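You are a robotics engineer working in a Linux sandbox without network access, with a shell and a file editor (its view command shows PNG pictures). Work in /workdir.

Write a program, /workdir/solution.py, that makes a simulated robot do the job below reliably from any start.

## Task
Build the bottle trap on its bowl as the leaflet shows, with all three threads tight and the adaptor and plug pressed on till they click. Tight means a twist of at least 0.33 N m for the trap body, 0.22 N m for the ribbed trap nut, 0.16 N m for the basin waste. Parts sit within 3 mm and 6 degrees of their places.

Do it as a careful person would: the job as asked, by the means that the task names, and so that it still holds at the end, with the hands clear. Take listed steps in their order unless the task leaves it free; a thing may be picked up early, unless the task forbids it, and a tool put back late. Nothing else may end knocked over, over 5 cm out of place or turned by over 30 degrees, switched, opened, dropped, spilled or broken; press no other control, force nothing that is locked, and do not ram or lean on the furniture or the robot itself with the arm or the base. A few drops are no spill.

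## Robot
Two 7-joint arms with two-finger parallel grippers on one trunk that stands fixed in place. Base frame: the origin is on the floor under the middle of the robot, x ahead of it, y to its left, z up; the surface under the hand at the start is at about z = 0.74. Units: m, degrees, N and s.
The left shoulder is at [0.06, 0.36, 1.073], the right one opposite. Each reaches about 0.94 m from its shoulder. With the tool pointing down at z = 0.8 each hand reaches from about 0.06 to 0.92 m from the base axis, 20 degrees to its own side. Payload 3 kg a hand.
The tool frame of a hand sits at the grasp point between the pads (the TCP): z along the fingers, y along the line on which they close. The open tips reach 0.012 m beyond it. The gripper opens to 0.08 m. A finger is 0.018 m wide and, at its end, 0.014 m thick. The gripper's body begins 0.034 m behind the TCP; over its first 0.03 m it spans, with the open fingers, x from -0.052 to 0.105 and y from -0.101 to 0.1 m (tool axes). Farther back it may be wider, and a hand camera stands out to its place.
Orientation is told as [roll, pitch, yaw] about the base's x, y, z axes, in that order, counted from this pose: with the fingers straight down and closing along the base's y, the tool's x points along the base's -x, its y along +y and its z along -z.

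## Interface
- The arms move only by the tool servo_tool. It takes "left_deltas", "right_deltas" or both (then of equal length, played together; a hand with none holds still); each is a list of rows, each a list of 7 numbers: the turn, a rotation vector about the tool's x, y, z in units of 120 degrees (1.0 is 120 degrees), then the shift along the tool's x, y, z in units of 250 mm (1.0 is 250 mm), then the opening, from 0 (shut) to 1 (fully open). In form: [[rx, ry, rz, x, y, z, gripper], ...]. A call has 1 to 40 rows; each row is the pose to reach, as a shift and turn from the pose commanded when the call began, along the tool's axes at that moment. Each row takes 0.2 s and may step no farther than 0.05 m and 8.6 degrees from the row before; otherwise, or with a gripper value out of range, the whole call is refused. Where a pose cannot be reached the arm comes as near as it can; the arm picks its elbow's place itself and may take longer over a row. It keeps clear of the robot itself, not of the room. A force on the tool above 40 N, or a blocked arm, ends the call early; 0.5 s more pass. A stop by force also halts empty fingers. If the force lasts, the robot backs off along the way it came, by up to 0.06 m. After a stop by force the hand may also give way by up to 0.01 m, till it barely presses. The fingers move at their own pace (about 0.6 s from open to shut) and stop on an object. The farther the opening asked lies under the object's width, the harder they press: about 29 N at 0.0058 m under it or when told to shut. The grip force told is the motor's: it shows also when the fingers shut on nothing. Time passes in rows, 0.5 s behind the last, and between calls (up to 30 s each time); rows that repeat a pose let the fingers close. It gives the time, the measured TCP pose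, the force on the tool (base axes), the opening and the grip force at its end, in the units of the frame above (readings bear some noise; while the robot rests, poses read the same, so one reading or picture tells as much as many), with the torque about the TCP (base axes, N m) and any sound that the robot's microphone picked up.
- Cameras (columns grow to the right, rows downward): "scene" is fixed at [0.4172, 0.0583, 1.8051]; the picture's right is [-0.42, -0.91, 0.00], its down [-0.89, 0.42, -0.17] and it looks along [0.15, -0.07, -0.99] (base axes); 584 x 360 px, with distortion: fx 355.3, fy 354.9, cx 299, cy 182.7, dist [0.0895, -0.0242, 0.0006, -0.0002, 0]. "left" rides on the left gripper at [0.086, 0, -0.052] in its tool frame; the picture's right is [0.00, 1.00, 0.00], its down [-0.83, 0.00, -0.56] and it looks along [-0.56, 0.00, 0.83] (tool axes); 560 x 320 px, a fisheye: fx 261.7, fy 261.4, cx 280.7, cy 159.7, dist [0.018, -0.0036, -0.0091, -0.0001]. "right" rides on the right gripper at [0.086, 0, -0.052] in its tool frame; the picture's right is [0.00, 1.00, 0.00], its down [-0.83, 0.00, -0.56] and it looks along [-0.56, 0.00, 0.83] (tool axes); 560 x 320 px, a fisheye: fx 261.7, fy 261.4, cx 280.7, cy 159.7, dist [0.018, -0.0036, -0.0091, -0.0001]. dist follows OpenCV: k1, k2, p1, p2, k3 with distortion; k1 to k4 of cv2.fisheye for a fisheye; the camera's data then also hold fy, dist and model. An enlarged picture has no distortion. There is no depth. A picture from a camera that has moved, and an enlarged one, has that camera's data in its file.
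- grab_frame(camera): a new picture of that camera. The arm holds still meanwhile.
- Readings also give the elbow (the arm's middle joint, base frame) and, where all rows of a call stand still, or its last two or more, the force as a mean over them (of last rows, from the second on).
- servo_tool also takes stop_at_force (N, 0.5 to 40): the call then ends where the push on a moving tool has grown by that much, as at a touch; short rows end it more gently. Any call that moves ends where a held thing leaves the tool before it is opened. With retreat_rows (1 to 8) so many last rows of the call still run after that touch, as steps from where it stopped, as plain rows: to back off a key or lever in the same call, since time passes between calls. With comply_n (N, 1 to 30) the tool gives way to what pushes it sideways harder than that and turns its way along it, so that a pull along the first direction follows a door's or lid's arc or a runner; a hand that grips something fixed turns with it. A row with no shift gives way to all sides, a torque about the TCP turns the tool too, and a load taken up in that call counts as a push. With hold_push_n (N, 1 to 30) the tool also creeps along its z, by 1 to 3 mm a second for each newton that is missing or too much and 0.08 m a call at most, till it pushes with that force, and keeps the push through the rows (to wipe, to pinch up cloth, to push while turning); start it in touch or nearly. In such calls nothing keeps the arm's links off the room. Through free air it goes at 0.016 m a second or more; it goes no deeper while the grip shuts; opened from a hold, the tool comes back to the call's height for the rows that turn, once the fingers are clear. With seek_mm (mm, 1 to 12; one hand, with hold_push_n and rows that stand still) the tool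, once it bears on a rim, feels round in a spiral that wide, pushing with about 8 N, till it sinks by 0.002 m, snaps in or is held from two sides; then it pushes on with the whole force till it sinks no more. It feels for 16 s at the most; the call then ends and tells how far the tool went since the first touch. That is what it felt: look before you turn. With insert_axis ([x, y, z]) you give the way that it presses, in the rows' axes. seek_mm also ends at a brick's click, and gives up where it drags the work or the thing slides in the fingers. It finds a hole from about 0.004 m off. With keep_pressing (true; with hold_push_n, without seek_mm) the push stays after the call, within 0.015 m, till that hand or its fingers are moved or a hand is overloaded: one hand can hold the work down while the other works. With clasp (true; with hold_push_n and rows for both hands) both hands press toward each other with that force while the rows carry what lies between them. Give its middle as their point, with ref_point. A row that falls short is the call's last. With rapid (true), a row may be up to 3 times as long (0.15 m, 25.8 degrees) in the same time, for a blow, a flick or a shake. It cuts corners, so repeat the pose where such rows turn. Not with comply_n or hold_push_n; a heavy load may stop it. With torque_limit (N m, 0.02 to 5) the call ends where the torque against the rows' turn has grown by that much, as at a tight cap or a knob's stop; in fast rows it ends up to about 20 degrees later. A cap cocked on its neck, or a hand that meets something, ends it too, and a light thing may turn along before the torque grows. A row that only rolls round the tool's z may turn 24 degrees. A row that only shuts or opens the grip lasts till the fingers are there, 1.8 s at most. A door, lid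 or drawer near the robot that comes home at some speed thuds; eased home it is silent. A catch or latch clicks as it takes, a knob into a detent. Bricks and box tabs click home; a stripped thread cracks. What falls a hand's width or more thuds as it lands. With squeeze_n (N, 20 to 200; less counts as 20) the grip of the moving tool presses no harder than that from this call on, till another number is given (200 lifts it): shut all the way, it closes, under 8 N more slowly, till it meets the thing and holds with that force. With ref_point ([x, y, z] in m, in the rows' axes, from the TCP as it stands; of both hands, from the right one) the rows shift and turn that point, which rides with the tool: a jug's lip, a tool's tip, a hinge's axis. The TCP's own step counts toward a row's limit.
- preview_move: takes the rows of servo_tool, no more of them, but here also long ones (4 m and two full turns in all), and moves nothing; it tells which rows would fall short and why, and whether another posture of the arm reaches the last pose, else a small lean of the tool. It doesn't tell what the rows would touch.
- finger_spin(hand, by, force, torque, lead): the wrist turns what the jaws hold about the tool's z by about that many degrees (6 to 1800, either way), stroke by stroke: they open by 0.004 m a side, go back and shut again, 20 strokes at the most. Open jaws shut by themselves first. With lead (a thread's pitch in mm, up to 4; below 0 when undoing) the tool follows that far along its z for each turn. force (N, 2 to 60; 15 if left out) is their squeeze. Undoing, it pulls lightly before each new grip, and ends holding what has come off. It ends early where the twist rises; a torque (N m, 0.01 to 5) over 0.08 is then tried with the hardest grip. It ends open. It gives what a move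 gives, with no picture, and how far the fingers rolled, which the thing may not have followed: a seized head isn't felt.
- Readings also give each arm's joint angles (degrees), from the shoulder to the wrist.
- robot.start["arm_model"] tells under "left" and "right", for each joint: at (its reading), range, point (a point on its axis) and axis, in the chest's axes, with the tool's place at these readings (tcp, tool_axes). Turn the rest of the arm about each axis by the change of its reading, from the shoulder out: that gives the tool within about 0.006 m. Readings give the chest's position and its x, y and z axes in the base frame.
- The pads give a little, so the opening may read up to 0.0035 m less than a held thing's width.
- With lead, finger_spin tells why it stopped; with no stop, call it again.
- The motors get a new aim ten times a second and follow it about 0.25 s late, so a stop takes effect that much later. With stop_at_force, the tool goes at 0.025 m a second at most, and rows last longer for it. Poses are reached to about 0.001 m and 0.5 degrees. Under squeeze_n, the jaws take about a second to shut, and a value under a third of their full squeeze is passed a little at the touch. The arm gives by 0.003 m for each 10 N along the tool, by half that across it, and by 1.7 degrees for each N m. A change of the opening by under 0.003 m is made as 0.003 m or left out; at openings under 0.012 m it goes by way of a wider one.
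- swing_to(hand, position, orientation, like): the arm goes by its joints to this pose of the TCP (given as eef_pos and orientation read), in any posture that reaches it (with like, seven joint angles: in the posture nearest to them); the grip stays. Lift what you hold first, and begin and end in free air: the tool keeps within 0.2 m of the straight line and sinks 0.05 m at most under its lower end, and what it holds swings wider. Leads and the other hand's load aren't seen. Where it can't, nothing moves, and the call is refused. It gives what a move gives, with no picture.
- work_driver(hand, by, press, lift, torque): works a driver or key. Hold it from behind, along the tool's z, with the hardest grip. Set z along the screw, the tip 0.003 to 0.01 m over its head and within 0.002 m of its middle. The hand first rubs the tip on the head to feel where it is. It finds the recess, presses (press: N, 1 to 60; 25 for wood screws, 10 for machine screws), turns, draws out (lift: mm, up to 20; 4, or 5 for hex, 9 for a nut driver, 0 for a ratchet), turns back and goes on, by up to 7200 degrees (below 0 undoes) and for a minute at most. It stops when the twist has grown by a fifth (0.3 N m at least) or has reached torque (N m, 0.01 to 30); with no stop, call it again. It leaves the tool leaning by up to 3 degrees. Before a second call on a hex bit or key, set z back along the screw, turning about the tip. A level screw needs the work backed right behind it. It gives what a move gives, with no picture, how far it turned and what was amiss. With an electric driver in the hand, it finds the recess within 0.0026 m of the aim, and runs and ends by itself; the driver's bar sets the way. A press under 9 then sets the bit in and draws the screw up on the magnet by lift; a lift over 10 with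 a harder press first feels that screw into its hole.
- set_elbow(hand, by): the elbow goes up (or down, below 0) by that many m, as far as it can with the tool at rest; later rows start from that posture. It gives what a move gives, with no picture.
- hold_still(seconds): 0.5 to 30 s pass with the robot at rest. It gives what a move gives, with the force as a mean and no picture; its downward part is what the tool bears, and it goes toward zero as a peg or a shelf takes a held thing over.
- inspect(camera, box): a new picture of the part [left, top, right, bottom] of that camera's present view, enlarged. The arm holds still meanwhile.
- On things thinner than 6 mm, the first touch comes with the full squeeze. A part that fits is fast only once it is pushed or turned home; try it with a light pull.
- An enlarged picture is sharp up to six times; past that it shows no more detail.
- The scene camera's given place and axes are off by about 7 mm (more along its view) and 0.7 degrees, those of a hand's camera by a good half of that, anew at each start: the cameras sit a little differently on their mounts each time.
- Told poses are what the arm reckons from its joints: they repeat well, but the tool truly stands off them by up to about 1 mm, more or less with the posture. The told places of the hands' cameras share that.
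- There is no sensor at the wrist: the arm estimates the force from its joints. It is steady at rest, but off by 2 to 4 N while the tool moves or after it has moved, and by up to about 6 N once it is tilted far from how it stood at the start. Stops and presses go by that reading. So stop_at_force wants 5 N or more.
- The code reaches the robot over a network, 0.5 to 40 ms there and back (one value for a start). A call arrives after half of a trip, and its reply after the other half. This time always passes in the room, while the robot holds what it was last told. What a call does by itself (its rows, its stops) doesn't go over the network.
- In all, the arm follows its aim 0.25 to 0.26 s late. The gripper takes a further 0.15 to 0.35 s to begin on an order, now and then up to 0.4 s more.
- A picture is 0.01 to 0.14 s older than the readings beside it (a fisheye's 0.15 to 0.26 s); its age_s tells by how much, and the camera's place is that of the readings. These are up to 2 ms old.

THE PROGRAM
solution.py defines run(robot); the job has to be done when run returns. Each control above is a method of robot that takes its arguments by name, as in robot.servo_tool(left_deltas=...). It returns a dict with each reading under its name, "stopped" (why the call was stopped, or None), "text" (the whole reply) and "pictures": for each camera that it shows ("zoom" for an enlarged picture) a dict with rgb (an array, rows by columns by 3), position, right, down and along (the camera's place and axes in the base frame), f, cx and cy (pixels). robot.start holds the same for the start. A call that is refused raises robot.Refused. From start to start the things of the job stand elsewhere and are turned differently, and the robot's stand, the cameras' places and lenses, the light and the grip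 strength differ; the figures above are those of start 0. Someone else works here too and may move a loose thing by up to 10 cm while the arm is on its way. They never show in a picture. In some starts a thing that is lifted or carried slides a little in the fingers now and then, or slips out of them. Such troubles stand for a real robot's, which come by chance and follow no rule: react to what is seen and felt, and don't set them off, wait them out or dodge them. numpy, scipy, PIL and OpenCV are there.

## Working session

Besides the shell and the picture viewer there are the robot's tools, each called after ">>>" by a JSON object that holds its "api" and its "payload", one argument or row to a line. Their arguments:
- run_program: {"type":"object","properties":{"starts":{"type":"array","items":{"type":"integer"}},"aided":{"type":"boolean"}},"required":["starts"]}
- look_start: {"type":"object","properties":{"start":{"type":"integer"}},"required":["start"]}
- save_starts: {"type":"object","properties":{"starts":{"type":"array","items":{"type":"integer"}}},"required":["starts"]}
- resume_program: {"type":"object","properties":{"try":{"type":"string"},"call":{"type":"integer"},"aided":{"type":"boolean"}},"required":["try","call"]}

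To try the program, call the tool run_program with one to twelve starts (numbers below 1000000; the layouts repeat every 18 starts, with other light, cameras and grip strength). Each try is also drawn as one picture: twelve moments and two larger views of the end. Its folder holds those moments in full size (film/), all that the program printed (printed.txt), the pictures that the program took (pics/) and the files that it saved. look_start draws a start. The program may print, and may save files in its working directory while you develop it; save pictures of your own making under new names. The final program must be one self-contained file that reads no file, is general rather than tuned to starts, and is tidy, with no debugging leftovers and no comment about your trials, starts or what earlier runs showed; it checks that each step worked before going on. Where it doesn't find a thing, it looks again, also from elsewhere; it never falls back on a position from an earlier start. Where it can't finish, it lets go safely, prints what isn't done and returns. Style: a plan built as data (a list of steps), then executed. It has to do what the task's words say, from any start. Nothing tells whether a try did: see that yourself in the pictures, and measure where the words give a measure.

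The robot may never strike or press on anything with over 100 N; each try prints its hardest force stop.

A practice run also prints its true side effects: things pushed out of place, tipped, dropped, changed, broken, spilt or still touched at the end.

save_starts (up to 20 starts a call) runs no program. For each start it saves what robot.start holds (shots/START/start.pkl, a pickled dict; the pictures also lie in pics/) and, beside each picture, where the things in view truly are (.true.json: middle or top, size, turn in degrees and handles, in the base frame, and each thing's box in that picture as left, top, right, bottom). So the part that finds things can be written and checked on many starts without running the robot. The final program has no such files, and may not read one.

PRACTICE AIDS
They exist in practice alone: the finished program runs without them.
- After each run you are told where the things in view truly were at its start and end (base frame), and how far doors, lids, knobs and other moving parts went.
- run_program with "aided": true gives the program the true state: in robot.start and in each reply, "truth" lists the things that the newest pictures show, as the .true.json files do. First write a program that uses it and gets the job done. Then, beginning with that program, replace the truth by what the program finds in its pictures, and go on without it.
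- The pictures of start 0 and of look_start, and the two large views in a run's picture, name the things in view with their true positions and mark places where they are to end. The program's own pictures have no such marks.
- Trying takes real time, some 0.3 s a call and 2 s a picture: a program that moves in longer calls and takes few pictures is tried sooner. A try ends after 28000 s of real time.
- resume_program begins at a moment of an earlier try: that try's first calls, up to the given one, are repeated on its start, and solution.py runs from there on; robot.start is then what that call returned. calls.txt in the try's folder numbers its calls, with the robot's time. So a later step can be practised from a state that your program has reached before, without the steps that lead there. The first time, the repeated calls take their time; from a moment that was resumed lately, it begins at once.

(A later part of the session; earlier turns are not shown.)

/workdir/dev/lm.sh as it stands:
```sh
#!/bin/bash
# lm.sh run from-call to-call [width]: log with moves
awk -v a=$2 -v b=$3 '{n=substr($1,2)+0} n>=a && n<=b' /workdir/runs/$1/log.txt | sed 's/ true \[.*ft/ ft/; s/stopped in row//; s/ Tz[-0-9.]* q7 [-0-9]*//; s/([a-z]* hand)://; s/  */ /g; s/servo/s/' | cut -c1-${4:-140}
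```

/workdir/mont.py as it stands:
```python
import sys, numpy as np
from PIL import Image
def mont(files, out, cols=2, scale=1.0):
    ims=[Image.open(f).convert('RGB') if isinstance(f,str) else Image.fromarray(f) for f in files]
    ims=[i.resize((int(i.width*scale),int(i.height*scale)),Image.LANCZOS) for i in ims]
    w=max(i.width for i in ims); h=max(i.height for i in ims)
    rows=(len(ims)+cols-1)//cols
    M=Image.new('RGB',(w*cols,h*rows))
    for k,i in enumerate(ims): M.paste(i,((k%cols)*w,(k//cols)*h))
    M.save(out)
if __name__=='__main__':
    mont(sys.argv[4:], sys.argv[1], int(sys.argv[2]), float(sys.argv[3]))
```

```bash
cd /workdir && cat src/f_job.py
```

```text
# ---------------------------------------------------------------- getting about and finding things

HOVER = 0.07
SURE = 0.5
ROOMY, TIGHT = 6 * MM, 2 * MM


def headings(step=15):
    return [turn("z", bearing)[:3, 1] for bearing in range(0, 360, step)]


def all_round(band, lean=0):
    return [Grip(band, across, lean) for across in headings()]


class Scout:
    """Moves the arms over the bench and keeps the bench up to date with what their cameras see."""

    def __init__(self, robot):
        self.arms, self.bench = [Arm(robot, "left"), Arm(robot, "right")], Bench()
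        self.chance, self.setbacks = np.random.default_rng(0), 0

    def other(self, arm):
        return self.arms[arm is self.arms[0]]

    def nearest(self, point):
        return min(self.arms, key=lambda arm: length(arm.linkage.points[1] - point) + arm.engaged)

    def cruise(self, arm, goal):
        """Go up, over all that is in the way, and down to the goal, turning as the joints allow."""
        (joints,), (strain,) = arm.linkage.solve([goal])
        if np.isinf(strain):
            raise Mishap(f"the {arm.side} arm can't reach there")
        count = 2 + int(max(apart(arm.aim, goal)[0] / 0.03, np.abs(joints - arm.joints).max() / 0.1))
        poses = arm.linkage.forward(np.linspace(arm.joints, joints, count))[0]
        poses[:, :3, 3] = np.linspace(arm.aim[:3, 3], goal[:3, 3], count)
        poses[0], poses[-1] = arm.aim, goal
        points, other = [gripper(arm.width)], self.other(arm)
        if arm.load:
            points.append(apply(arm.load.pose, PARTS[arm.load.name].shape.skin))
        relief = self.bench.relief(floor=self.bench.top(self.bench.loose()),
                                   more=[apply(other.pose, gripper(other.width))] * other.engaged)
        lacking = 0.015 - relief.clearance(poses, np.vstack(points), 0.02)
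        rows_apart = np.abs(np.arange(count) - np.arange(count)[:, None])
        lifts = np.maximum(lacking - 0.02 * np.maximum(rows_apart - 1, 0), 0).max(1)
        rows = [arm.aim]
        for pose in [*map(raised, poses, lifts), goal]:
            rows += arm.rows_to(pose, 0.04, rows[-1])
        if not arm.glide(rows[1:]):
            arm.glide(arm.rows_to(raised(arm.aim, 0.06), 0.02))
            arm.swing(raised(goal, lifts.max() + 0.06), joints)
            arm.move(goal)

    def park(self, arm):
        if not arm.engaged and not near(arm.pose, arm.home, 0.02, 10):
            self.cruise(arm, arm.home)

    def travel(self, arm, goal):
        self.park(self.other(arm))
        self.cruise(arm, goal)

    def rate(self, arm, poses, opening, meant=(), leeway=0.0, approach=UP * HOVER, margin=ROOMY):
        """The cost of each pose: infinite where the hand meets something or the arm can't go.

        The hand keeps the margin, a third of it from the parts that are meant, and may sink into things by leeway."""
        poses, points, others = np.array(poses), gripper(opening), self.bench.relief(meant)
        room = np.minimum(self.bench.relief().clearance(poses, points, margin / 3), others.clearance(poses, points, margin))
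        free, costs = room + leeway > 1.5 * MM, np.full(len(poses), np.inf)
        if free.any():
            poses = poses[free]
            strains = arm.linkage.solve(np.r_[poses, shift(*approach) @ poses])[1].reshape(2, -1)
            costs[free] = (strains.mean(0) + 2 * (others.clearance(poses, points, 16 * MM) + leeway < 0)
                           + [apart(arm.pose, pose)[1] / 200 for pose in poses]
                           + min(self.setbacks, 3) * self.chance.random(len(poses)))
        return costs

    def face(self, arm, point, distance, yaws=range(-180, 180, 30), leans=(0, 15, 30, 45), slant=34):
        """Bring the arm's camera to that distance from the point; tells whether it could."""
        for lean in leans:
            poses = [arm.viewpoint(point, distance, yaw, lean, slant) for yaw in yaws]
            costs = self.rate(arm, poses, arm.width, leeway=-0.01, approach=UP * 0.01)
            if np.isfinite(costs.min()):
                self.travel(arm, poses[costs.argmin()])
                return True
        return False

    def covers(self, name, point):
        """All that may hide the named part at this point: other parts, fingers and what they hold."""
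        covers = self.bench.covers(name, point)
        for arm in self.arms:
            if length(arm.pose[:3, 3] - point) < 0.2:
                covers.append((fingers(round(arm.width / MM)), arm.pose))
                if arm.load and arm.load.name != name:
                    covers.append((PARTS[arm.load.name].shape, arm.pose @ arm.load.pose))
        return covers

    def recognise(self, name, guesses, picture, offsets, stiffness):
        """The share and pose of a part's best match in a close picture. A ring must be of its colour."""
        part = PARTS[name]
        picture = picture.only(part, self.bench.wood()) if part.wall else picture
        return match(part.shape, guesses, picture, self.covers(name, guesses[0][:3, 3]), offsets, stiffness)

    def spot(self, arm, name, known, reach):
        """Look at a part from close by; gives its pose, or None if it isn't within reach of the known one."""
        shape = PARTS[name].shape
        picture = arm.look(apply(known, shape.middle), shape.radius + reach + 8 * MM)
        guesses = depths(shape, known, picture, reach)
        if PARTS[name].wall:
            guesses += [about(known[:3, 3], twist([0, 0, 0, *0.2 * axis])) @ known for axis in headings(45)]
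        share, pose = self.recognise(name, guesses, picture, level(reach, 1.5 * MM), firmness(4, 6))
        return pose if share > SURE else None

    def look_again(self, arm, name):
        """Bring a loose part's pose up to date; tells whether it is about where it was."""
        bench, known = self.bench, self.bench.poses[name]
        pose = self.spot(arm, name, known, 0.012)
        if pose is None:
            bench.lose(name, known)
            return False
        bench.note(name, pose)
        return near(known, bench.poses[name], 0.012, 12)

    def confirm(self, name):
        middle = self.bench.middle(name)
        if self.face(self.nearest(middle), middle, 0.14 + PARTS[name].shape.radius):
            self.look_again(self.nearest(middle), name)

    def find_bench(self):
        """Find the board and the leaflet from high above."""
        pictures = []
        for ahead, aside in ((0.45, 0.28), (0.55, 0.2), (0.38, 0.36)):
            for arm in self.arms:
                self.cruise(arm, shift(ahead, aside * arm.sign, 1.15) @ turn("y", 10) @ DOWN)
                pictures.append(arm.look_wide())
            share, board = find_board(pictures)
            if share > 0.35:
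                self.bench.board, self.bench.leaflet = board, find_leaflet(pictures, board)[1]
                self.bench.poses["bowl"] = board
                return
        raise Mishap("the board is not in sight")

    def calibrate(self, arm):
        """Find how the arm's camera sits, and the bowl, from views of the bowl from several sides."""
        bench, shape, mark = self.bench, PARTS["bowl"].shape, UP * 0.045
        views = ((0.3, 0, (0, 15, 30), 18), (0.19, -80, (0, 15, 30), 34), (0.19, -40, (30, 45), 34),
                 (0.17, 0, (0, 15, 30), 40), (0.19, 40, (20, 35), 28), (0.19, 80, (0, 15, 30), 34))
        pictures = [arm.look(apply(bench.board, mark), 0.055) for distance, yaw, leans, slant in views
                    if self.face(arm, apply(bench.board, mark), distance, [yaw], leans, slant)]
        for reach in (0.018, 0.006):
            matches = [(picture, *match(shape, depths(shape, bench.board, picture, reach), picture, [],
                                        level(reach, 1.5 * MM), firmness(5, 1))) for picture in pictures]
            sightings = [(picture, apply(pose, mark)) for picture, share, pose in matches if share > SURE]
            if len(sightings) < 3:
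                self.find_bench()
                raise Mishap("the bowl is not in sight")
            point = calibrate(arm.camera, sightings, apply(bench.board, mark)[2])
            bench.board = bench.poses["bowl"] = moved_to(bench.board, [*point[:2], bench.board[2, 3]])

    def scan(self, names, aims, distance, yaws, places):
        """Take pictures of the aims and hunt for these parts in them; gives those that are still missing."""
        bench, pictures = self.bench, []
        for aim in aims:
            arm = self.nearest(aim)
            pictures += [arm.look(aim, 0.48 * distance) for yaw in yaws if self.face(arm, aim, distance, [yaw], slant=26)]
        for upset in (False, True):
            for name in [name for name in names if name not in bench.poses]:
                part = PARTS[name]
                stances = [pose for pose in part.shape.resting([22, 158] * upset)
                           if (upset or (tilt(pose) < 1 if part.shape.round else 80 < tilt(pose) < 100))
                           and (part.foot or tilt(pose) < 91)]
                for share, pose in hunt(part, stances, pictures, places, bench.wood(), bench.taken)[:2]:
                    if share > 0.3 and name not in bench.poses:
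                        bench.note(name, pose, 8)
                        if share < 0.55 or tilt(pose) > 8:
                            self.confirm(name)
        return [name for name in names if name not in bench.poses]

    def scan_bench(self, names, yaw):
        aims = apply(self.bench.board, lattice([-0.05], [0.52, 0.32, 0.11, -0.11, -0.32, -0.52], [0]))
        places = apply(self.bench.board, lattice(span(-0.27, 0.27, 0.09), span(-0.54, 0.54, 0.09), [0]))
        return self.scan(names, aims, 0.45, [yaw], places)

    def search(self, name):
        """Look for a part where it was last known, then everywhere from several sides."""
        hint = self.bench.hints.get(name)
        if hint is not None and not self.scan([name], [hint[:3, 3]], 0.33, [-40, 40],
                                              apply(hint, lattice(*[span(-0.135, 0.135, 0.09)] * 2, [0]))):
            return
        if all(self.scan_bench([name], yaw) for yaw in self.chance.permutation([-45, 0, 45])):
            raise Mishap(f"the {PARTS[name].title} is not in sight")

    def survey(self):
        self.find_bench()
        for arm in self.arms[::-1]:
            self.calibrate(arm)
        missing = self.scan_bench([name for name in PARTS if name not in self.bench.poses], 0)
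        if missing:
            self.scan_bench(missing, 45)


# ---------------------------------------------------------------- handling the parts

class Fitter(Scout):
    """Picks parts up, sets them down and fastens them."""

    def grips(self, name, flipping, step):
        """The ways to take a loose part, the handiest first, each with the pose that it goes by."""
        part, pose = PARTS[name], self.bench.poses[name]
        poses = [pose] if part.foot else [pose, pose @ part.shape.flip]
        if part.wall and not (part.top and self.bench.on_peg(name)):
            kinds = [((0, 5), lean, side * part.wall) for lean in (0, 15, 30) for side in (1, -1)]
        elif flipping:
            kinds = [(part.foot, lean, 0) for lean in range(90, 271, 15) if part.foot]
        else:
            kinds = [(part.top, lean, 0) for lean in ((0, 15, 30) if part.wall else range(-90, 91, 15))]
        ways = [(Grip(band, across, lean, pinch), pose)
                for pose in poses for across in headings(step) for band, lean, pinch in kinds]
        return sorted([way for way in ways if Grip.suits(*way)], key=lambda way: Grip.awkwardness(*way))

    def keyed(self, name, seat):
        """Whether it matters which way a part points on this seat."""
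        return not PARTS[name].shape.round and self.bench.on_trap(seat)

    def placings(self, arm, name, held, seat, opening):
        """The cost and the tool's pose of the best way to set a held part on its seat. One that is laid on its side
        is best taken up again if its top points at the robot."""
        leeway = 0.01 * bool(PARTS[name].wall)
        if opening < 0.02:
            seat = moved_to(seat, [*seat[:2, 3], self.bench.relief().height(seat[:3, 3], 0.026) - 3 * MM])
        poses = [about(apply(seat, PARTS[name].shape.middle), turn("z", bearing)) @ seat @ inverse(held)
                 for bearing in range(0, 360, 360 if self.keyed(name, seat) else 15)]
        costs = self.rate(arm, poses, opening, self.bench.stack, leeway, UP * 0.09) + 10 * (poses @ held)[:, 0, 2]
        return costs.min(), poses[costs.argmin()]

    def choose(self, name, seat=None, flipping=False, margin=ROOMY):
        """The arm and grip that best take a part, and on to its seat if one is given; None if none do."""
        ways, onward = self.grips(name, flipping, 15 if margin == ROOMY else 5), {}
        for first in range(0, len(ways), 72):
            batch, choices = ways[first:first + 72], []
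            for arm in self.arms:
                costs = self.rate(arm, [grip.on(pose) for grip, pose in batch], batch[0][0].opening, [name],
                                  0.01 * bool(batch[0][0].pinch), margin=margin)
                for cost, (grip, pose) in zip(costs, batch):
                    kind = arm.side, grip.lean, grip.pinch, self.keyed(name, seat) and tuple(grip.across)
                    if np.isfinite(cost) and seat is not None and kind not in onward:
                        onward[kind] = self.placings(arm, name, inverse(grip.on(pose)) @ pose if kind[3] else grip.held(),
                                                     seat, grip.opening)[0]
                    choices.append((cost + onward.get(kind, 0) + grip.awkwardness(pose), arm, grip, pose))
            cost, arm, grip, pose = min(choices, key=lambda choice: choice[0])
            if np.isfinite(cost):
                self.bench.poses[name] = pose
                return arm, grip
        return None

    def lever(self, arm, name, grip):
        """Tip a ring that hugs its peg, so that the wall to be pinched stands clear."""
        pose, side = self.bench.poses[name], np.sign(grip.pinch)
        radius = PARTS[name].shape.solids[0].section[:, 0].mean()
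        self.straddle(arm, name, pose, Grip((25, 5), grip.across))
        arm.set_jaws(2 * radius + MM)
        hinge = moved_to(arm.aim @ DOWN, pose[:3, 3] - side * radius * grip.across)
        tipping = hinge @ turn("x", 6 * side) @ inverse(hinge)
        slip = shift(*-3 * MM * side * grip.across)
        arm.follow([tipping @ arm.aim, slip @ tipping @ arm.aim])
        arm.set_jaws(0.066)
        self.bench.poses[name] = slip @ hinge @ turn("x", 9 * side) @ inverse(hinge) @ pose
        arm.rise(0.025)
        arm.move(raised(grip.on(self.bench.poses[name]), HOVER))

    def straddle(self, arm, name, pose, grip):
        """From above, lower the open fingers round a part at this pose, or till they stand on what it lies on."""
        goal = grip.on(pose)
        arm.set_jaws(grip.opening)
< truncated lines 274-315 >
...arm.set_jaws(0.066 if grip.pinch else grip.opening)
            if not self.look_again(arm, name):
                continue
            if name == "seal" and bench.on_peg(name):
                self.lever(arm, name, grip)
                if not self.look_again(arm, name) or bench.on_peg(name):
                    continue
            pose = bench.poses[name]
            try:
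                self.straddle(arm, name, pose, grip)
                self.clasp(arm, name, grip)
            finally:
                bench.lose(name, pose)
            arm.load = Load(name, inverse(arm.pose) @ pose, arm.width, pose)
            arm.rise(0.03)
            return arm
        raise Mishap(f"the {PARTS[name].title} is not where it seemed to be")

    def close_in(self, arm, name, pose, grip):
        """Take hold of a part from the side; gives the part's pose."""
        self.travel(arm, grip.on(pose) @ shift(0, 0, -HOVER))
        arm.set_jaws(grip.opening)
        seen = self.spot(arm, name, pose, 6 * MM)
        pose = pose if seen is None else seen
        arm.engaged = True
        arm.move(grip.on(pose) @ shift(0, 0, -0.045))
        arm.feel(grip.on(pose), 8)
        if not near(arm.pose, grip.on(pose), 4 * MM, 4):
            raise Mishap(f"the {arm.side} hand could not get round the {PARTS[name].title}")
        self.clasp(arm, name, grip)
        return pose

    def back_off(self, arm):
        """Let go and draw back along the fingers."""
        arm.set_jaws(max(arm.opening, arm.width + 0.02))
        arm.move(arm.aim @ shift(0, 0, -HOVER), 0.015)
        arm.engaged = False

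    def hand_over(self, giver):
        """Pass a part that is held by its foot to the other hand, which takes it by its top."""
        taker, load, meetings = self.other(giver), giver.load, []
        for ahead, swivel, roll, side in lattice([0.45, 0.55], [-20, 0, 20], range(0, 360, 45), [1, -1]):
            pose = shift(ahead, 0, 1.06) @ turn("z", swivel - 90 * giver.sign) @ turn("y", 90) @ turn("z", roll)
            tool = pose @ inverse(load.pose)
            meetings.append((pose, tool, Grip(PARTS[load.name].top, side * np.cross(tool[:3, 1], pose[:3, 2]))))
        aside = np.array([0, HOVER * giver.sign, 0])
        costs = (self.rate(giver, [tool for _, tool, _ in meetings], WIDEST, approach=aside)
                 + self.rate(taker, [grip.on(pose) for pose, _, grip in meetings], WIDEST, approach=-aside))
        pose, tool, grip = meetings[costs.argmin()]
        self.travel(giver, tool)
        self.look_in_hand(giver, giver.look(pose[:3, 3], 0.06))
        giver.engaged = True
        try:
            pose = self.close_in(taker, load.name, giver.pose @ load.pose, grip)
        finally:
            giver.engaged = False
        self.back_off(giver)
        taker.load, taker.engaged = replace(load, pose=inverse(taker.pose) @ pose, width=taker.width), False
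        return taker

    def can_place(self, arm, seat):
        return np.isfinite(self.placings(arm, arm.load.name, arm.load.pose, seat, arm.load.opening)[0])

    def fetch(self, name, seat):
        """Get a part into a hand that can bring it to its seat; gives that arm.

        One that is taken by its foot goes from hand to hand. One that can't go there at once is first put aside."""
        for _ in range(3):
            arm = self.pick(name, seat)
            if arm.load.pose[2, 2] > 0.6:
                arm = self.hand_over(arm)
            if self.can_place(arm, seat):
                return arm
            self.put_aside(arm)
        raise Mishap(f"there is no way to bring the {PARTS[name].title} to its place")

    def look_in_hand(self, arm, picture):
        """Find how the part sits in the fingers. It counts as unmoved unless the picture clearly says otherwise,
        which a view along its axis hardly can."""
        load, held, pivot = arm.load, arm.pose @ arm.load.pose, arm.pose @ shift(0, 0, 4 * MM)
        guesses = [pivot @ turn("xy", (roll, pitch)) @ inverse(pivot) @ held for pitch in (0, -8, 8, -16, 16, -28, 28)
                   for roll in ((0, -8, 8, -16, 16, -24, 24) if load.pinched else (0,))]
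        slides = lattice(span(-0.01, 0.01, MM), span(-2 * MM, 2 * MM, MM) if load.pinched else [0], span(-0.01, 0.01, MM))
        matches = [self.recognise(load.name, guesses, picture, slides @ arm.pose[:3, :3].T,
                                  firmness(3, 6) if load.pinched else firmness((3, 0.5, 3), (2, 6, 2), arm.pose))]
        if not load.pinched:
            share, pose = self.recognise(load.name, [held @ turn("z", yaw) for yaw in (0, -6, 6)], picture,
                                         np.zeros((1, 3)), firmness(0.4, (1, 1, 8), held))
            matches.append((share + 0.1 + 0.2 * (unit((held - picture.pose)[:3, 3]) @ held[:3, 2]) ** 8, pose))
        share, pose = best_of(matches, 1)[0]
        if share > SURE:
            load.pose = inverse(arm.pose) @ pose

    def take_aim(self, arm, seat, onto):
        """Look at the held part and at the one that it goes onto; gives the seat and whether it was seen.
        The flatter the view, the less it counts along its line of sight."""
        bench, held = self.bench, arm.pose @ arm.load.pose
        top = apply(held, UP * PARTS[arm.load.name].shape.height)
        mouth = apply(bench.poses[onto], UP * PARTS[onto].shape.height) if onto else held[:3, 3]
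        picture = arm.look((top + mouth) / 2 - 0.005 * UP, length(top - mouth) / 2 + 0.035)
        self.look_in_hand(arm, picture)
        if not onto or not picture.shows(mouth, 0.018):
            return seat, not onto
        share, pose = self.recognise(onto, [bench.poses[onto]], picture, level(4 * MM, MM), firmness((3, 3, 0.2), (0.5, 0.5, 2)))
        if share < 0.7 * SURE:
            return seat, False
        change, sight = (apply(pose, UP * PARTS[onto].shape.height) - mouth) * LEVEL, unit(mouth - picture.pose[:3, 3])
        doubt = max(0, 1 - (sight[2] / length(sight * LEVEL)) ** 2)
        bench.poses[onto] = shift(*change - doubt * unit(sight * LEVEL) * (change @ unit(sight * LEVEL))) @ bench.poses[onto]
        return moved_to(seat, [*bench.poses[onto][:2, 3], seat[2, 3]]), True

    def lower(self, arm, goal, enough):
        """Feel the tool down toward the goal till it is low enough. Where the part catches, try a little aside,
        mostly along the line of sight."""
        sight = unit((arm.pose[:3, :3] @ LENS) * LEVEL)
        for along, across in ((0, 0), (0, 0), (2, 0), (-2, 0), (1, 1.7), (-1, 1.7), (-1, -1.7), (1, -1.7), (4, 0), (-4, 0)):
            aside = shift(*(along * sight + across * np.cross(UP, sight)) * MM) @ goal
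            if along:
                arm.move(raised(arm.aim, 4 * MM), 4 * MM)
                arm.move(moved_to(aside, [*aside[:2, 3], arm.aim[2, 3]]), 4 * MM)
            arm.feel(aside, 6)
            if arm.pose[2, 3] < enough:
                return
        arm.rise(0.03)
        raise Mishap(f"the {PARTS[arm.load.name].title} caught on its way down")

    def offer(self, arm, seat, fall, onto=None):
        """Lower the held part to within fall of its seat, aiming at the part that it goes onto; gives that seat.
        A ring only goes till the fingers meet something."""
        bench, load = self.bench, arm.load
        mouth = bench.top(bench.stack) if onto else seat[2, 3]

        def carrying(foot):
            place = moved_to(seat, [*seat[:2, 3], foot])
            return (place if self.keyed(load.name, seat) else aligned(arm.pose @ load.pose, place)) @ inverse(load.pose)

        for _ in range(3):
            cost, planned = self.placings(arm, load.name, load.pose, seat, load.opening)
            if np.isinf(cost):
                raise Mishap(f"the {PARTS[load.name].title} can't be set down as it is held")
            seat = raised(planned @ load.pose, seat[2, 3] - (planned @ load.pose)[2, 3])
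            self.travel(arm, raised(seat, mouth + 0.04 - seat[2, 3]) @ inverse(load.pose))
            seat, aimed = self.take_aim(arm, seat, onto)
            if apart(carrying(mouth), planned)[1] < 8:
                break
        arm.move(carrying(mouth + 0.01), 0.015)
        if not aimed:
            seat, _ = self.take_aim(arm, seat, onto)
            arm.move(carrying(mouth + 0.008))
        if PARTS[load.name].wall:
            arm.feel(carrying(max(seat[2, 3], mouth - 0.012) - MM), 5)
        else:
            self.lower(arm, carrying(seat[2, 3] - 3 * MM), carrying(seat[2, 3] + fall)[2, 3])
        return seat

    def set_down(self, arm, seat, fall, onto=None):
        """Offer the held part to its seat and let go: it slides the rest of the way."""
        bench, load = self.bench, arm.load
        seat = self.offer(arm, seat, fall, onto)
        bench.poses[load.name] = aligned(arm.pose @ load.pose, seat)
        arm.set_jaws(load.opening)
        arm.rise(0.03 + (max(0, bench.top(bench.stack) - arm.aim[2, 3]) if onto else 0))

    def put_aside(self, arm, fall=0.012):
        """Set the held part down on a bare spot: upright if the hand allows, else the way that it lay."""
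        spot, shape, taken = self.bench.free_spot(arm.sign), PARTS[arm.load.name].shape, arm.load.taken
        lying = spot @ shift(*-apply(taken, shape.middle)[:2], 3 * MM - apply(taken, shape.skin)[:, 2].min()) @ taken
        self.set_down(arm, spot if self.can_place(arm, spot) else lying, fall)

    def examine(self, arm, name, seat):
        """Bring the pose of a part on the trap up to date: it may be on this seat, below it or stuck above it."""
        bench, shape = self.bench, PARTS[name].shape
        rim = max(bench.top(bench.stack - {name}) - seat[2, 3], 0)
        guesses = [raised(seat, rise) @ turn("z", yaw) for rise in sorted(np.arange(0 if PARTS[name].wall else -0.012, rim + 0.009, 3 * MM), key=abs)
                   for yaw in range(0, 360, 360 if shape.round else 10)]
        guesses += [raised(seat, rim - 0.3 * MM * slant) @ turn("z", yaw) @ turn("y", slant)
                    for yaw in range(0, 360, 30) for slant in (8, 16, 26) if shape.round]
        point = apply(seat, UP * max(shape.height - 0.02, rim / 2))
        for yaws in (range(-180, 180, 30), (50, 80), (-50, -80)):
            if self.face(arm, point, 0.17, yaws):
                share, pose = self.recognise(name, guesses, arm.look(point, 0.04 + shape.radius / 2),
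                                             level(4.5 * MM, 1.5 * MM), firmness(4, 6))
                if share > SURE:
                    bench.poses[name] = upright(pose, shape.middle) if name in bench.stack else pose
                    return
        if name in bench.poses:
            bench.lose(name, seat)
        raise Mishap(f"the {PARTS[name].title} is not on the trap")

    def stand_over(self, name, pose, arms, grips, motion=np.eye(4)):
        """Bring the handiest arm over a part on the trap that is to make this motion; gives the arm and its grip."""
        costs = np.array([sum(self.rate(arm, [move @ grip.on(pose) for grip in grips], grips[0].opening, self.bench.stack | {name})
                              for move in (np.eye(4), motion)) / 2
                          + [grip.awkwardness(pose) + 10 * abs(grip.across @ pose[:3, 2]) for grip in grips] for arm in arms])
        if np.isinf(costs.min()):
            raise Mishap(f"no hand can get over the {PARTS[name].title}")
        which, how = np.unravel_index(costs.argmin(), costs.shape)
        self.travel(arms[which], raised(grips[how].on(pose), HOVER))
        return arms[which], grips[how]

    def push(self, arm, name, axis, grip, opening, depth, force):
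        """Set the fingertips on a part's top, that far apart about an upright axis, and press them down
        by depth or to that force; gives the reply."""
        touch = replace(grip, band=(0, 8)).on(moved_to(axis, [*axis[:2, 3], self.bench.top([name])]))
        arm.move(raised(touch, 0.02), 0.015)
        arm.set_jaws(opening)
        arm.move(raised(touch, 0.004))
        reply = arm.feel(raised(touch, -depth), force, 1.2 * MM)
        arm.move(raised(touch, 0.05), 0.015)
        return reply

    def settle(self, name, seat):
        """Take a ring that hangs askew on the trap, level it about its low side and ease it down; gives the arm."""
        bench, pose, part = self.bench, self.bench.poses[name], PARTS[name]
        radii, mouth = part.shape.solids[0].section[:, 0], bench.top(bench.stack)
        righted = upright(pose, -radii.min() * unit(pose[2, :3] * LEVEL))
        righted[2, 3] = min(mouth - MM, bench.top([name]) - part.shape.height)
        righting = righted @ inverse(pose)
        grips = [grip for lean in (0, 15, -15, 30, -30) for grip in all_round((radii.max() / MM, 3.5), lean)]
        arm, grip = self.stand_over(name, pose, self.arms, grips, righting)
        try:
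            self.straddle(arm, name, pose, grip)
        finally:
            bench.lose(name, pose)
        arm.set_jaws(2 * radii.mean() + MM)
        arm.follow(arm.rows_to(righting @ arm.aim, 2.5 * MM))
        arm.feel(raised(arm.aim, max(seat[2, 3] - righted[2, 3], -0.012)), 5)
        arm.set_jaws(grip.opening)
        arm.rise(0.05)
        return arm

    def steady(self, name, band):
        """Hold a mounted part from the side, camera down, with the arm that the work from above needs less."""
        pose = self.bench.poses[name]
        grips, above = all_round(band, -95), [raised(grip.on(pose), 0.07) for grip in all_round(band)]
        costs = np.array([self.rate(arm, [grip.on(pose) for grip in grips], WIDEST, self.bench.stack, approach=0 * UP)
                          + self.rate(arm, [grip.on(pose) @ shift(0, 0, -HOVER) for grip in grips], WIDEST)
                          + [4 * (1 + arm.sign * grip.on(pose)[1, 2]) for grip in grips]
                          + self.rate(self.other(arm), above, WIDEST).min() for arm in self.arms])
        if np.isinf(costs.min()):
            raise Mishap(f"no hand can hold the {PARTS[name].title}")
        which, how = np.unravel_index(costs.argmin(), costs.shape)
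        self.close_in(self.arms[which], name, pose, grips[how])

    def tighten(self, arm, torque):
        """With the fingers round a thread, turn it on by small steps; tells whether it came to bear that torque."""
        slack = arm.mean_twist()
        for _ in range(20):
            arm.follow([arm.aim @ turn("z", 1.2)] * 2)
            if slack - arm.twist > torque and slack - arm.mean_twist() > torque:
                return True
        return False

    def free_hands(self, fall=0.012):
        """Let go of the trap and put down whatever is still held."""
        for arm in self.arms:
            if arm.engaged:
                self.back_off(arm)
        for arm in self.arms:
            if arm.load:
                self.put_aside(arm, fall)

    def finish(self):
        with suppress(Mishap):
            self.free_hands(fall=HOVER)
        for arm in self.arms:
            with suppress(Mishap):
                self.park(arm)
```

```bash
cd /workdir && dev/lm.sh 040_start230 0 191 170 | tail -40; sed -n 270,318p src/f_job.py
```

```text
[157 489s] . r s12 [ 583.4 -100.2 925. ] [ -0.4 -0.6 150.2] w48.1 g35 F[-0.5 -1.5 1.6] 
[158 490s] . r s3 [ 583.3 -100.5 954.9] [ -0.4 -0.6 150.2] w48.1 g36 F[-0.9 -1.2 -0.2] 
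[159 494s] . r s11 [447.2 -10.7 823.8] [ -0.2 -0.4 144.5] w48.1 g35 F[-0.1 0.1 0.2] 
[160 494s] ov006_adaptor share 0.62 moved [ 0.6 -0.5 0.5] err [ 1. -0.3 -0.1] tilt 0/1 ft [0.792, 0.829]
[160 494s] ov007_adaptor share 0.60 moved [ 0.2 -0.2 -0. ] err [ 0.5 0. -0.6] tilt 0/1 ft [0.792, 0.829]
[161 496s] . r s3 [447.9 -9.2 794.2] [ -0.2 -0.4 144.5] w48.1 g35 F[-1.4 -1.4 1.8] 
[162 498s] . r s8 [448.3 -9. 784. ] [ -0.2 -0.5 144.5] w48.1 g35 F[ 0.5 -0.9 1.6] 8 TOUCH
[163 499s] . r s2 [448.3 -9.1 784. ] [ -0.2 -0.5 144.5] w64.1 g0 F[ 0.6 -1.1 1.5] 
[164 500s] . r s4 [448.1 -9.3 814.1] [ -0.2 -0.4 144.5] w64.1 g0 F[-0.9 -1.1 0.8] 
[165 503s] . r s11 [ 591.1 -105.1 976. ] [ -0.2 0. 146.3] w64.1 g0 F[-1.1 -0.7 0.9] 
[166 503s] ov008_pipe share 0.88 moved [-0. 0.3 -0.2] err [ 0.2 0.2 -0.6] tilt 0/180 ft [0.82, 0.908]
[166 503s] choose pipe ('left', 0, 0, [-0.5, 0.87, 0.0])
[167 513s] . r s40 [ 365.2 -549. 1144.8] [ -0.3 0. -26. ] w64.1 g0 F[-1. -2. 0.3] 
[168 514s] . r s3 [ 359.7 -560.2 1148.6] [ 0.4 0. -29.9] w64.1 g0 F[-1.4 -0.2 0.5] 
[169 520s] . l s28 [ 583.8 -100.1 967.4] [-0.1 -0.1 29.8] w55.3 g0 F[-0.2 0.1 0.5] 
[170 521s] . l s2 [ 583.6 -100.1 967.4] [-0.1 -0.1 29.8] w58.1 g0 F[-0.2 0.1 0.7] 
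[171 521s] ov009_pipe share 0.80 moved [-1. -0.2 -0.1] err [-0.3 0.3 -0.7] tilt 1/180 ft [0.82, 0.908]
[172 522s] . l s2 [582.5 -99.6 942.6] [-0.1 -0.1 29.8] w58.1 g0 F[0. 0.2 0.2] 
[173 527s] . l s19 [582.8 -99.7 897. ] [-0.1 -0.1 29.8] w58.1 g0 F[-0.4 -0.9 0.7] 
[174 528s] . l s3 [582.9 -99.7 897.1] [-0.1 -0.1 29.8] w31.5 g35 F[-0.4 -0.8 1. ] 
[175 529s] . l s3 [583. -99.9 927.1] [-0.1 0. 29.8] w31.5 g36 F[-1.1 0.2 0.6] 
[176 536s] . l s24 [ 546.7 -9.2 1060.2] [-89. 75. -19.] w31.5 g35 F[-0.5 0.5 3.3] 
[177 536s] ov010_pipe share 0.76 moved [ 0.3 0. -1.2] err [-0.5 -1. -0.6] tilt 90/90 ft [1.039, 1.08]
[177 536s] ov011_pipe share 0.73 moved [ 0.3 0.3 -0.7] err [-0.6 -0.7 -0. ] tilt 90/90 ft [1.039, 1.08]
[178 541s] . r s23 [ 501.3 -138.7 1058.8] [ 89.2 -14.9 -19.9] w64.1 g0 F[ 2.3 -2. -3.4] 
[179 543s] . r s2 [ 501.3 -138.8 1058.8] [ 89.2 -14.9 -19.9] w58.1 g0 F[ 2.3 -2.1 -3.4] 
[180 543s] ov012_pipe share 0.85 moved [0.9 0.9 0. ] err [ 0.3 1.1 -0.4] tilt 90/90 ft [1.039, 1.08]
[181 544s] . r s2 [ 510.1 -113.5 1059.2] [ 90.2 -15.4 -19.6] w58.1 g0 F[ 2.3 -1.6 -2.8] 
[182 549s] . r s19 [ 525. -71.6 1059.1] [ 90.2 -15.4 -19.6] w58.1 g0 F[ 2. -0.8 -2.9] 
[183 550s] . r s3 [ 524.9 -71.7 1059.2] [ 90.3 -15.3 -19.6] w30.4 g35 F[ 1.7 -0.6 -2.4] 
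[184 551s] . l s2 [ 546.8 -9.5 1060.5] [-89.5 74.8 -19.4] w51.5 g0 F[-0.7 0.4 2.1] 
[185 553s] . l s6 [ 570.8 56.7 1060.2] [-89.4 74.8 -19.3] w51.5 g0 F[-0.7 -0.3 2.1] 
[185 553s] MISHAP the inlet pipe was upside down
[186 559s] . l s23 [ 360. 559.9 1150.2] [-0.1 0. 30. ] w51.5 g0 F[ 0.3 -1.2 -0.2] 
[187 565s] . r s25 [ 545.3 -280.3 869.3] [ 0.4 -0.1 0.6] w30.4 g35 F[-1.6 -1.5 1.4] 
[188 565s] ov013_pipe share 0.74 moved [-0.6 0.5 0.7] err [0.5 0.4 0.1] tilt 1/1 ft [0.792, 0.88]
[188 565s] ov014_pipe share 0.74 moved [-0.1 0.4 -0.2] err [ 0.5 0.3 -0.7] tilt 0/1 ft [0.792, 0.88]
[189 566s] . r s3 [ 543.8 -280.1 839.8] [-0.3 0.2 0.6] w30.4 g35 F[-1. -1.5 1.4] 
[190 569s] . r s9 [ 544.2 -279.8 829.2] [-0.2 0.2 0.6] w30.4 g35 F[-0.8 -1.8 1.8] 9 TOUCH
[191 570s] . r s2 [ 544.2 -279.8 829.2] [-0.2 0.2 0.6] w46.4 g0 F[-0.9 -1.8 1.8] 
    def straddle(self, arm, name, pose, grip):
        """From above, lower the open fingers round a part at this pose, or till they stand on what it lies on."""
        goal = grip.on(pose)
        arm.set_jaws(grip.opening)
        arm.move(raised(goal, 0.045))
        for _ in range(2):
            reply = arm.feel(goal, 5 if grip.pinch else 7)
            if arm.pose[2, 3] - goal[2, 3] < (9 if PARTS[name].wall else 2.5) * MM:
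                if PARTS[name].wall and reply["stopped"]:
                    arm.follow([raised(arm.aim, -MM)])
                return
        arm.rise(0.05)
        raise Mishap(f"the fingers met something on their way to the {PARTS[name].title}")

    def clasp(self, arm, name, grip):
        """Shut the fingers on a part and check their width and their hold."""
        arm.set_jaws(0, 20 if PARTS[name].wall else 200)
        low, high = (1.5, 8) if grip.pinch else (2 * grip.band[0] - 5, 2 * grip.band[0] + 3)
        if not low * MM < arm.width < high * MM or arm.squeeze < 6:
            arm.set_jaws(grip.opening)
            raise Mishap(f"the fingers missed the {PARTS[name].title}")

    def make_way(self, name):
        """Move the nearest neighbour of a part that no hand can take."""
        bench = self.bench
        gaps = {other: length(bench.middle(other) - bench.middle(name)) for other in bench.loose() if other != name}
        for other in sorted(gaps, key=gaps.get):
            if gaps[other] < 0.14 and self.choose(other):
                return self.put_aside(self.pick(other))
        bench.lose(name, bench.poses[name])
        raise Mishap(f"there is no way to take the {PARTS[name].title}")

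    def pick(self, name, seat=None):
        """Take a part: if it can be done, so that it can go straight to its seat. Gives the arm."""
        bench = self.bench
        for _ in range(5):
            if name not in bench.poses:
                self.search(name)
            choice = next(filter(None, (self.choose(name, goal, flipping, margin) for margin in (ROOMY, TIGHT)
                                        for goal, flipping in ((seat, False), (None, False), (None, True)))), None)
            if choice is None:
                self.make_way(name)
                continue
            arm, grip = choice
            self.travel(arm, raised(grip.on(bench.poses[name]), HOVER))
            arm.set_jaws(0.066 if grip.pinch else grip.opening)
            if not self.look_again(arm, name):
                continue
            if name == "seal" and bench.on_peg(name):
```

View /workdir/runs/040_start230/film.png

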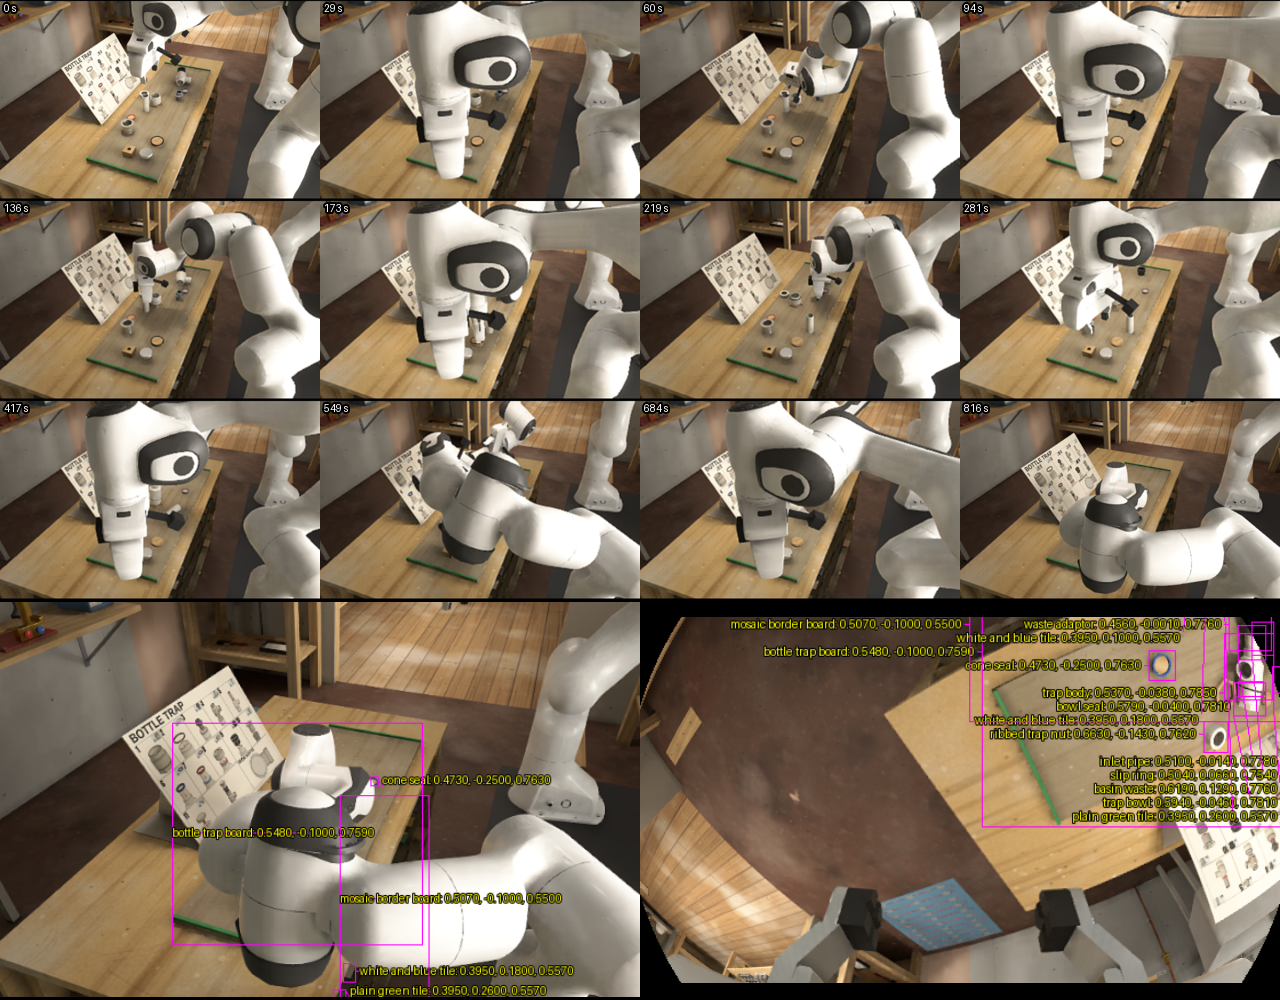

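```bash
cd /workdir && ls runs/040_start230/pics | head -40; python3 mont.py view/pe.png 3 1 runs/040_start230/ov008_pipe.jpg runs/040_start230/ov019_pipe.jpg runs/040_start230/ov010_pipe.jpg runs/040_start230/ov012_pipe.jpg runs/040_start230/ov009_pipe.jpg runs/040_start230/ov015_pipe.jpg
```

```text
208_zoom.json
208_zoom.png
211_zoom.json
211_zoom.png
214_zoom.json
214_zoom.png
220_zoom.json
220_zoom.png
226_zoom.json
226_zoom.png
232_zoom.json
232_zoom.png
238_zoom.json
238_zoom.png
244_zoom.json
244_zoom.png
247_zoom.json
247_zoom.png
256_zoom.json
256_zoom.png
263_zoom.json
263_zoom.png
270_zoom.json
270_zoom.png
276_zoom.json
276_zoom.png
279_zoom.json
279_zoom.png
286_zoom.json
286_zoom.png
291_zoom.json
291_zoom.png
297_zoom.json
297_zoom.png
299_zoom.json
299_zoom.png
302_zoom.json
302_zoom.png
304_zoom.json
304_zoom.png
```

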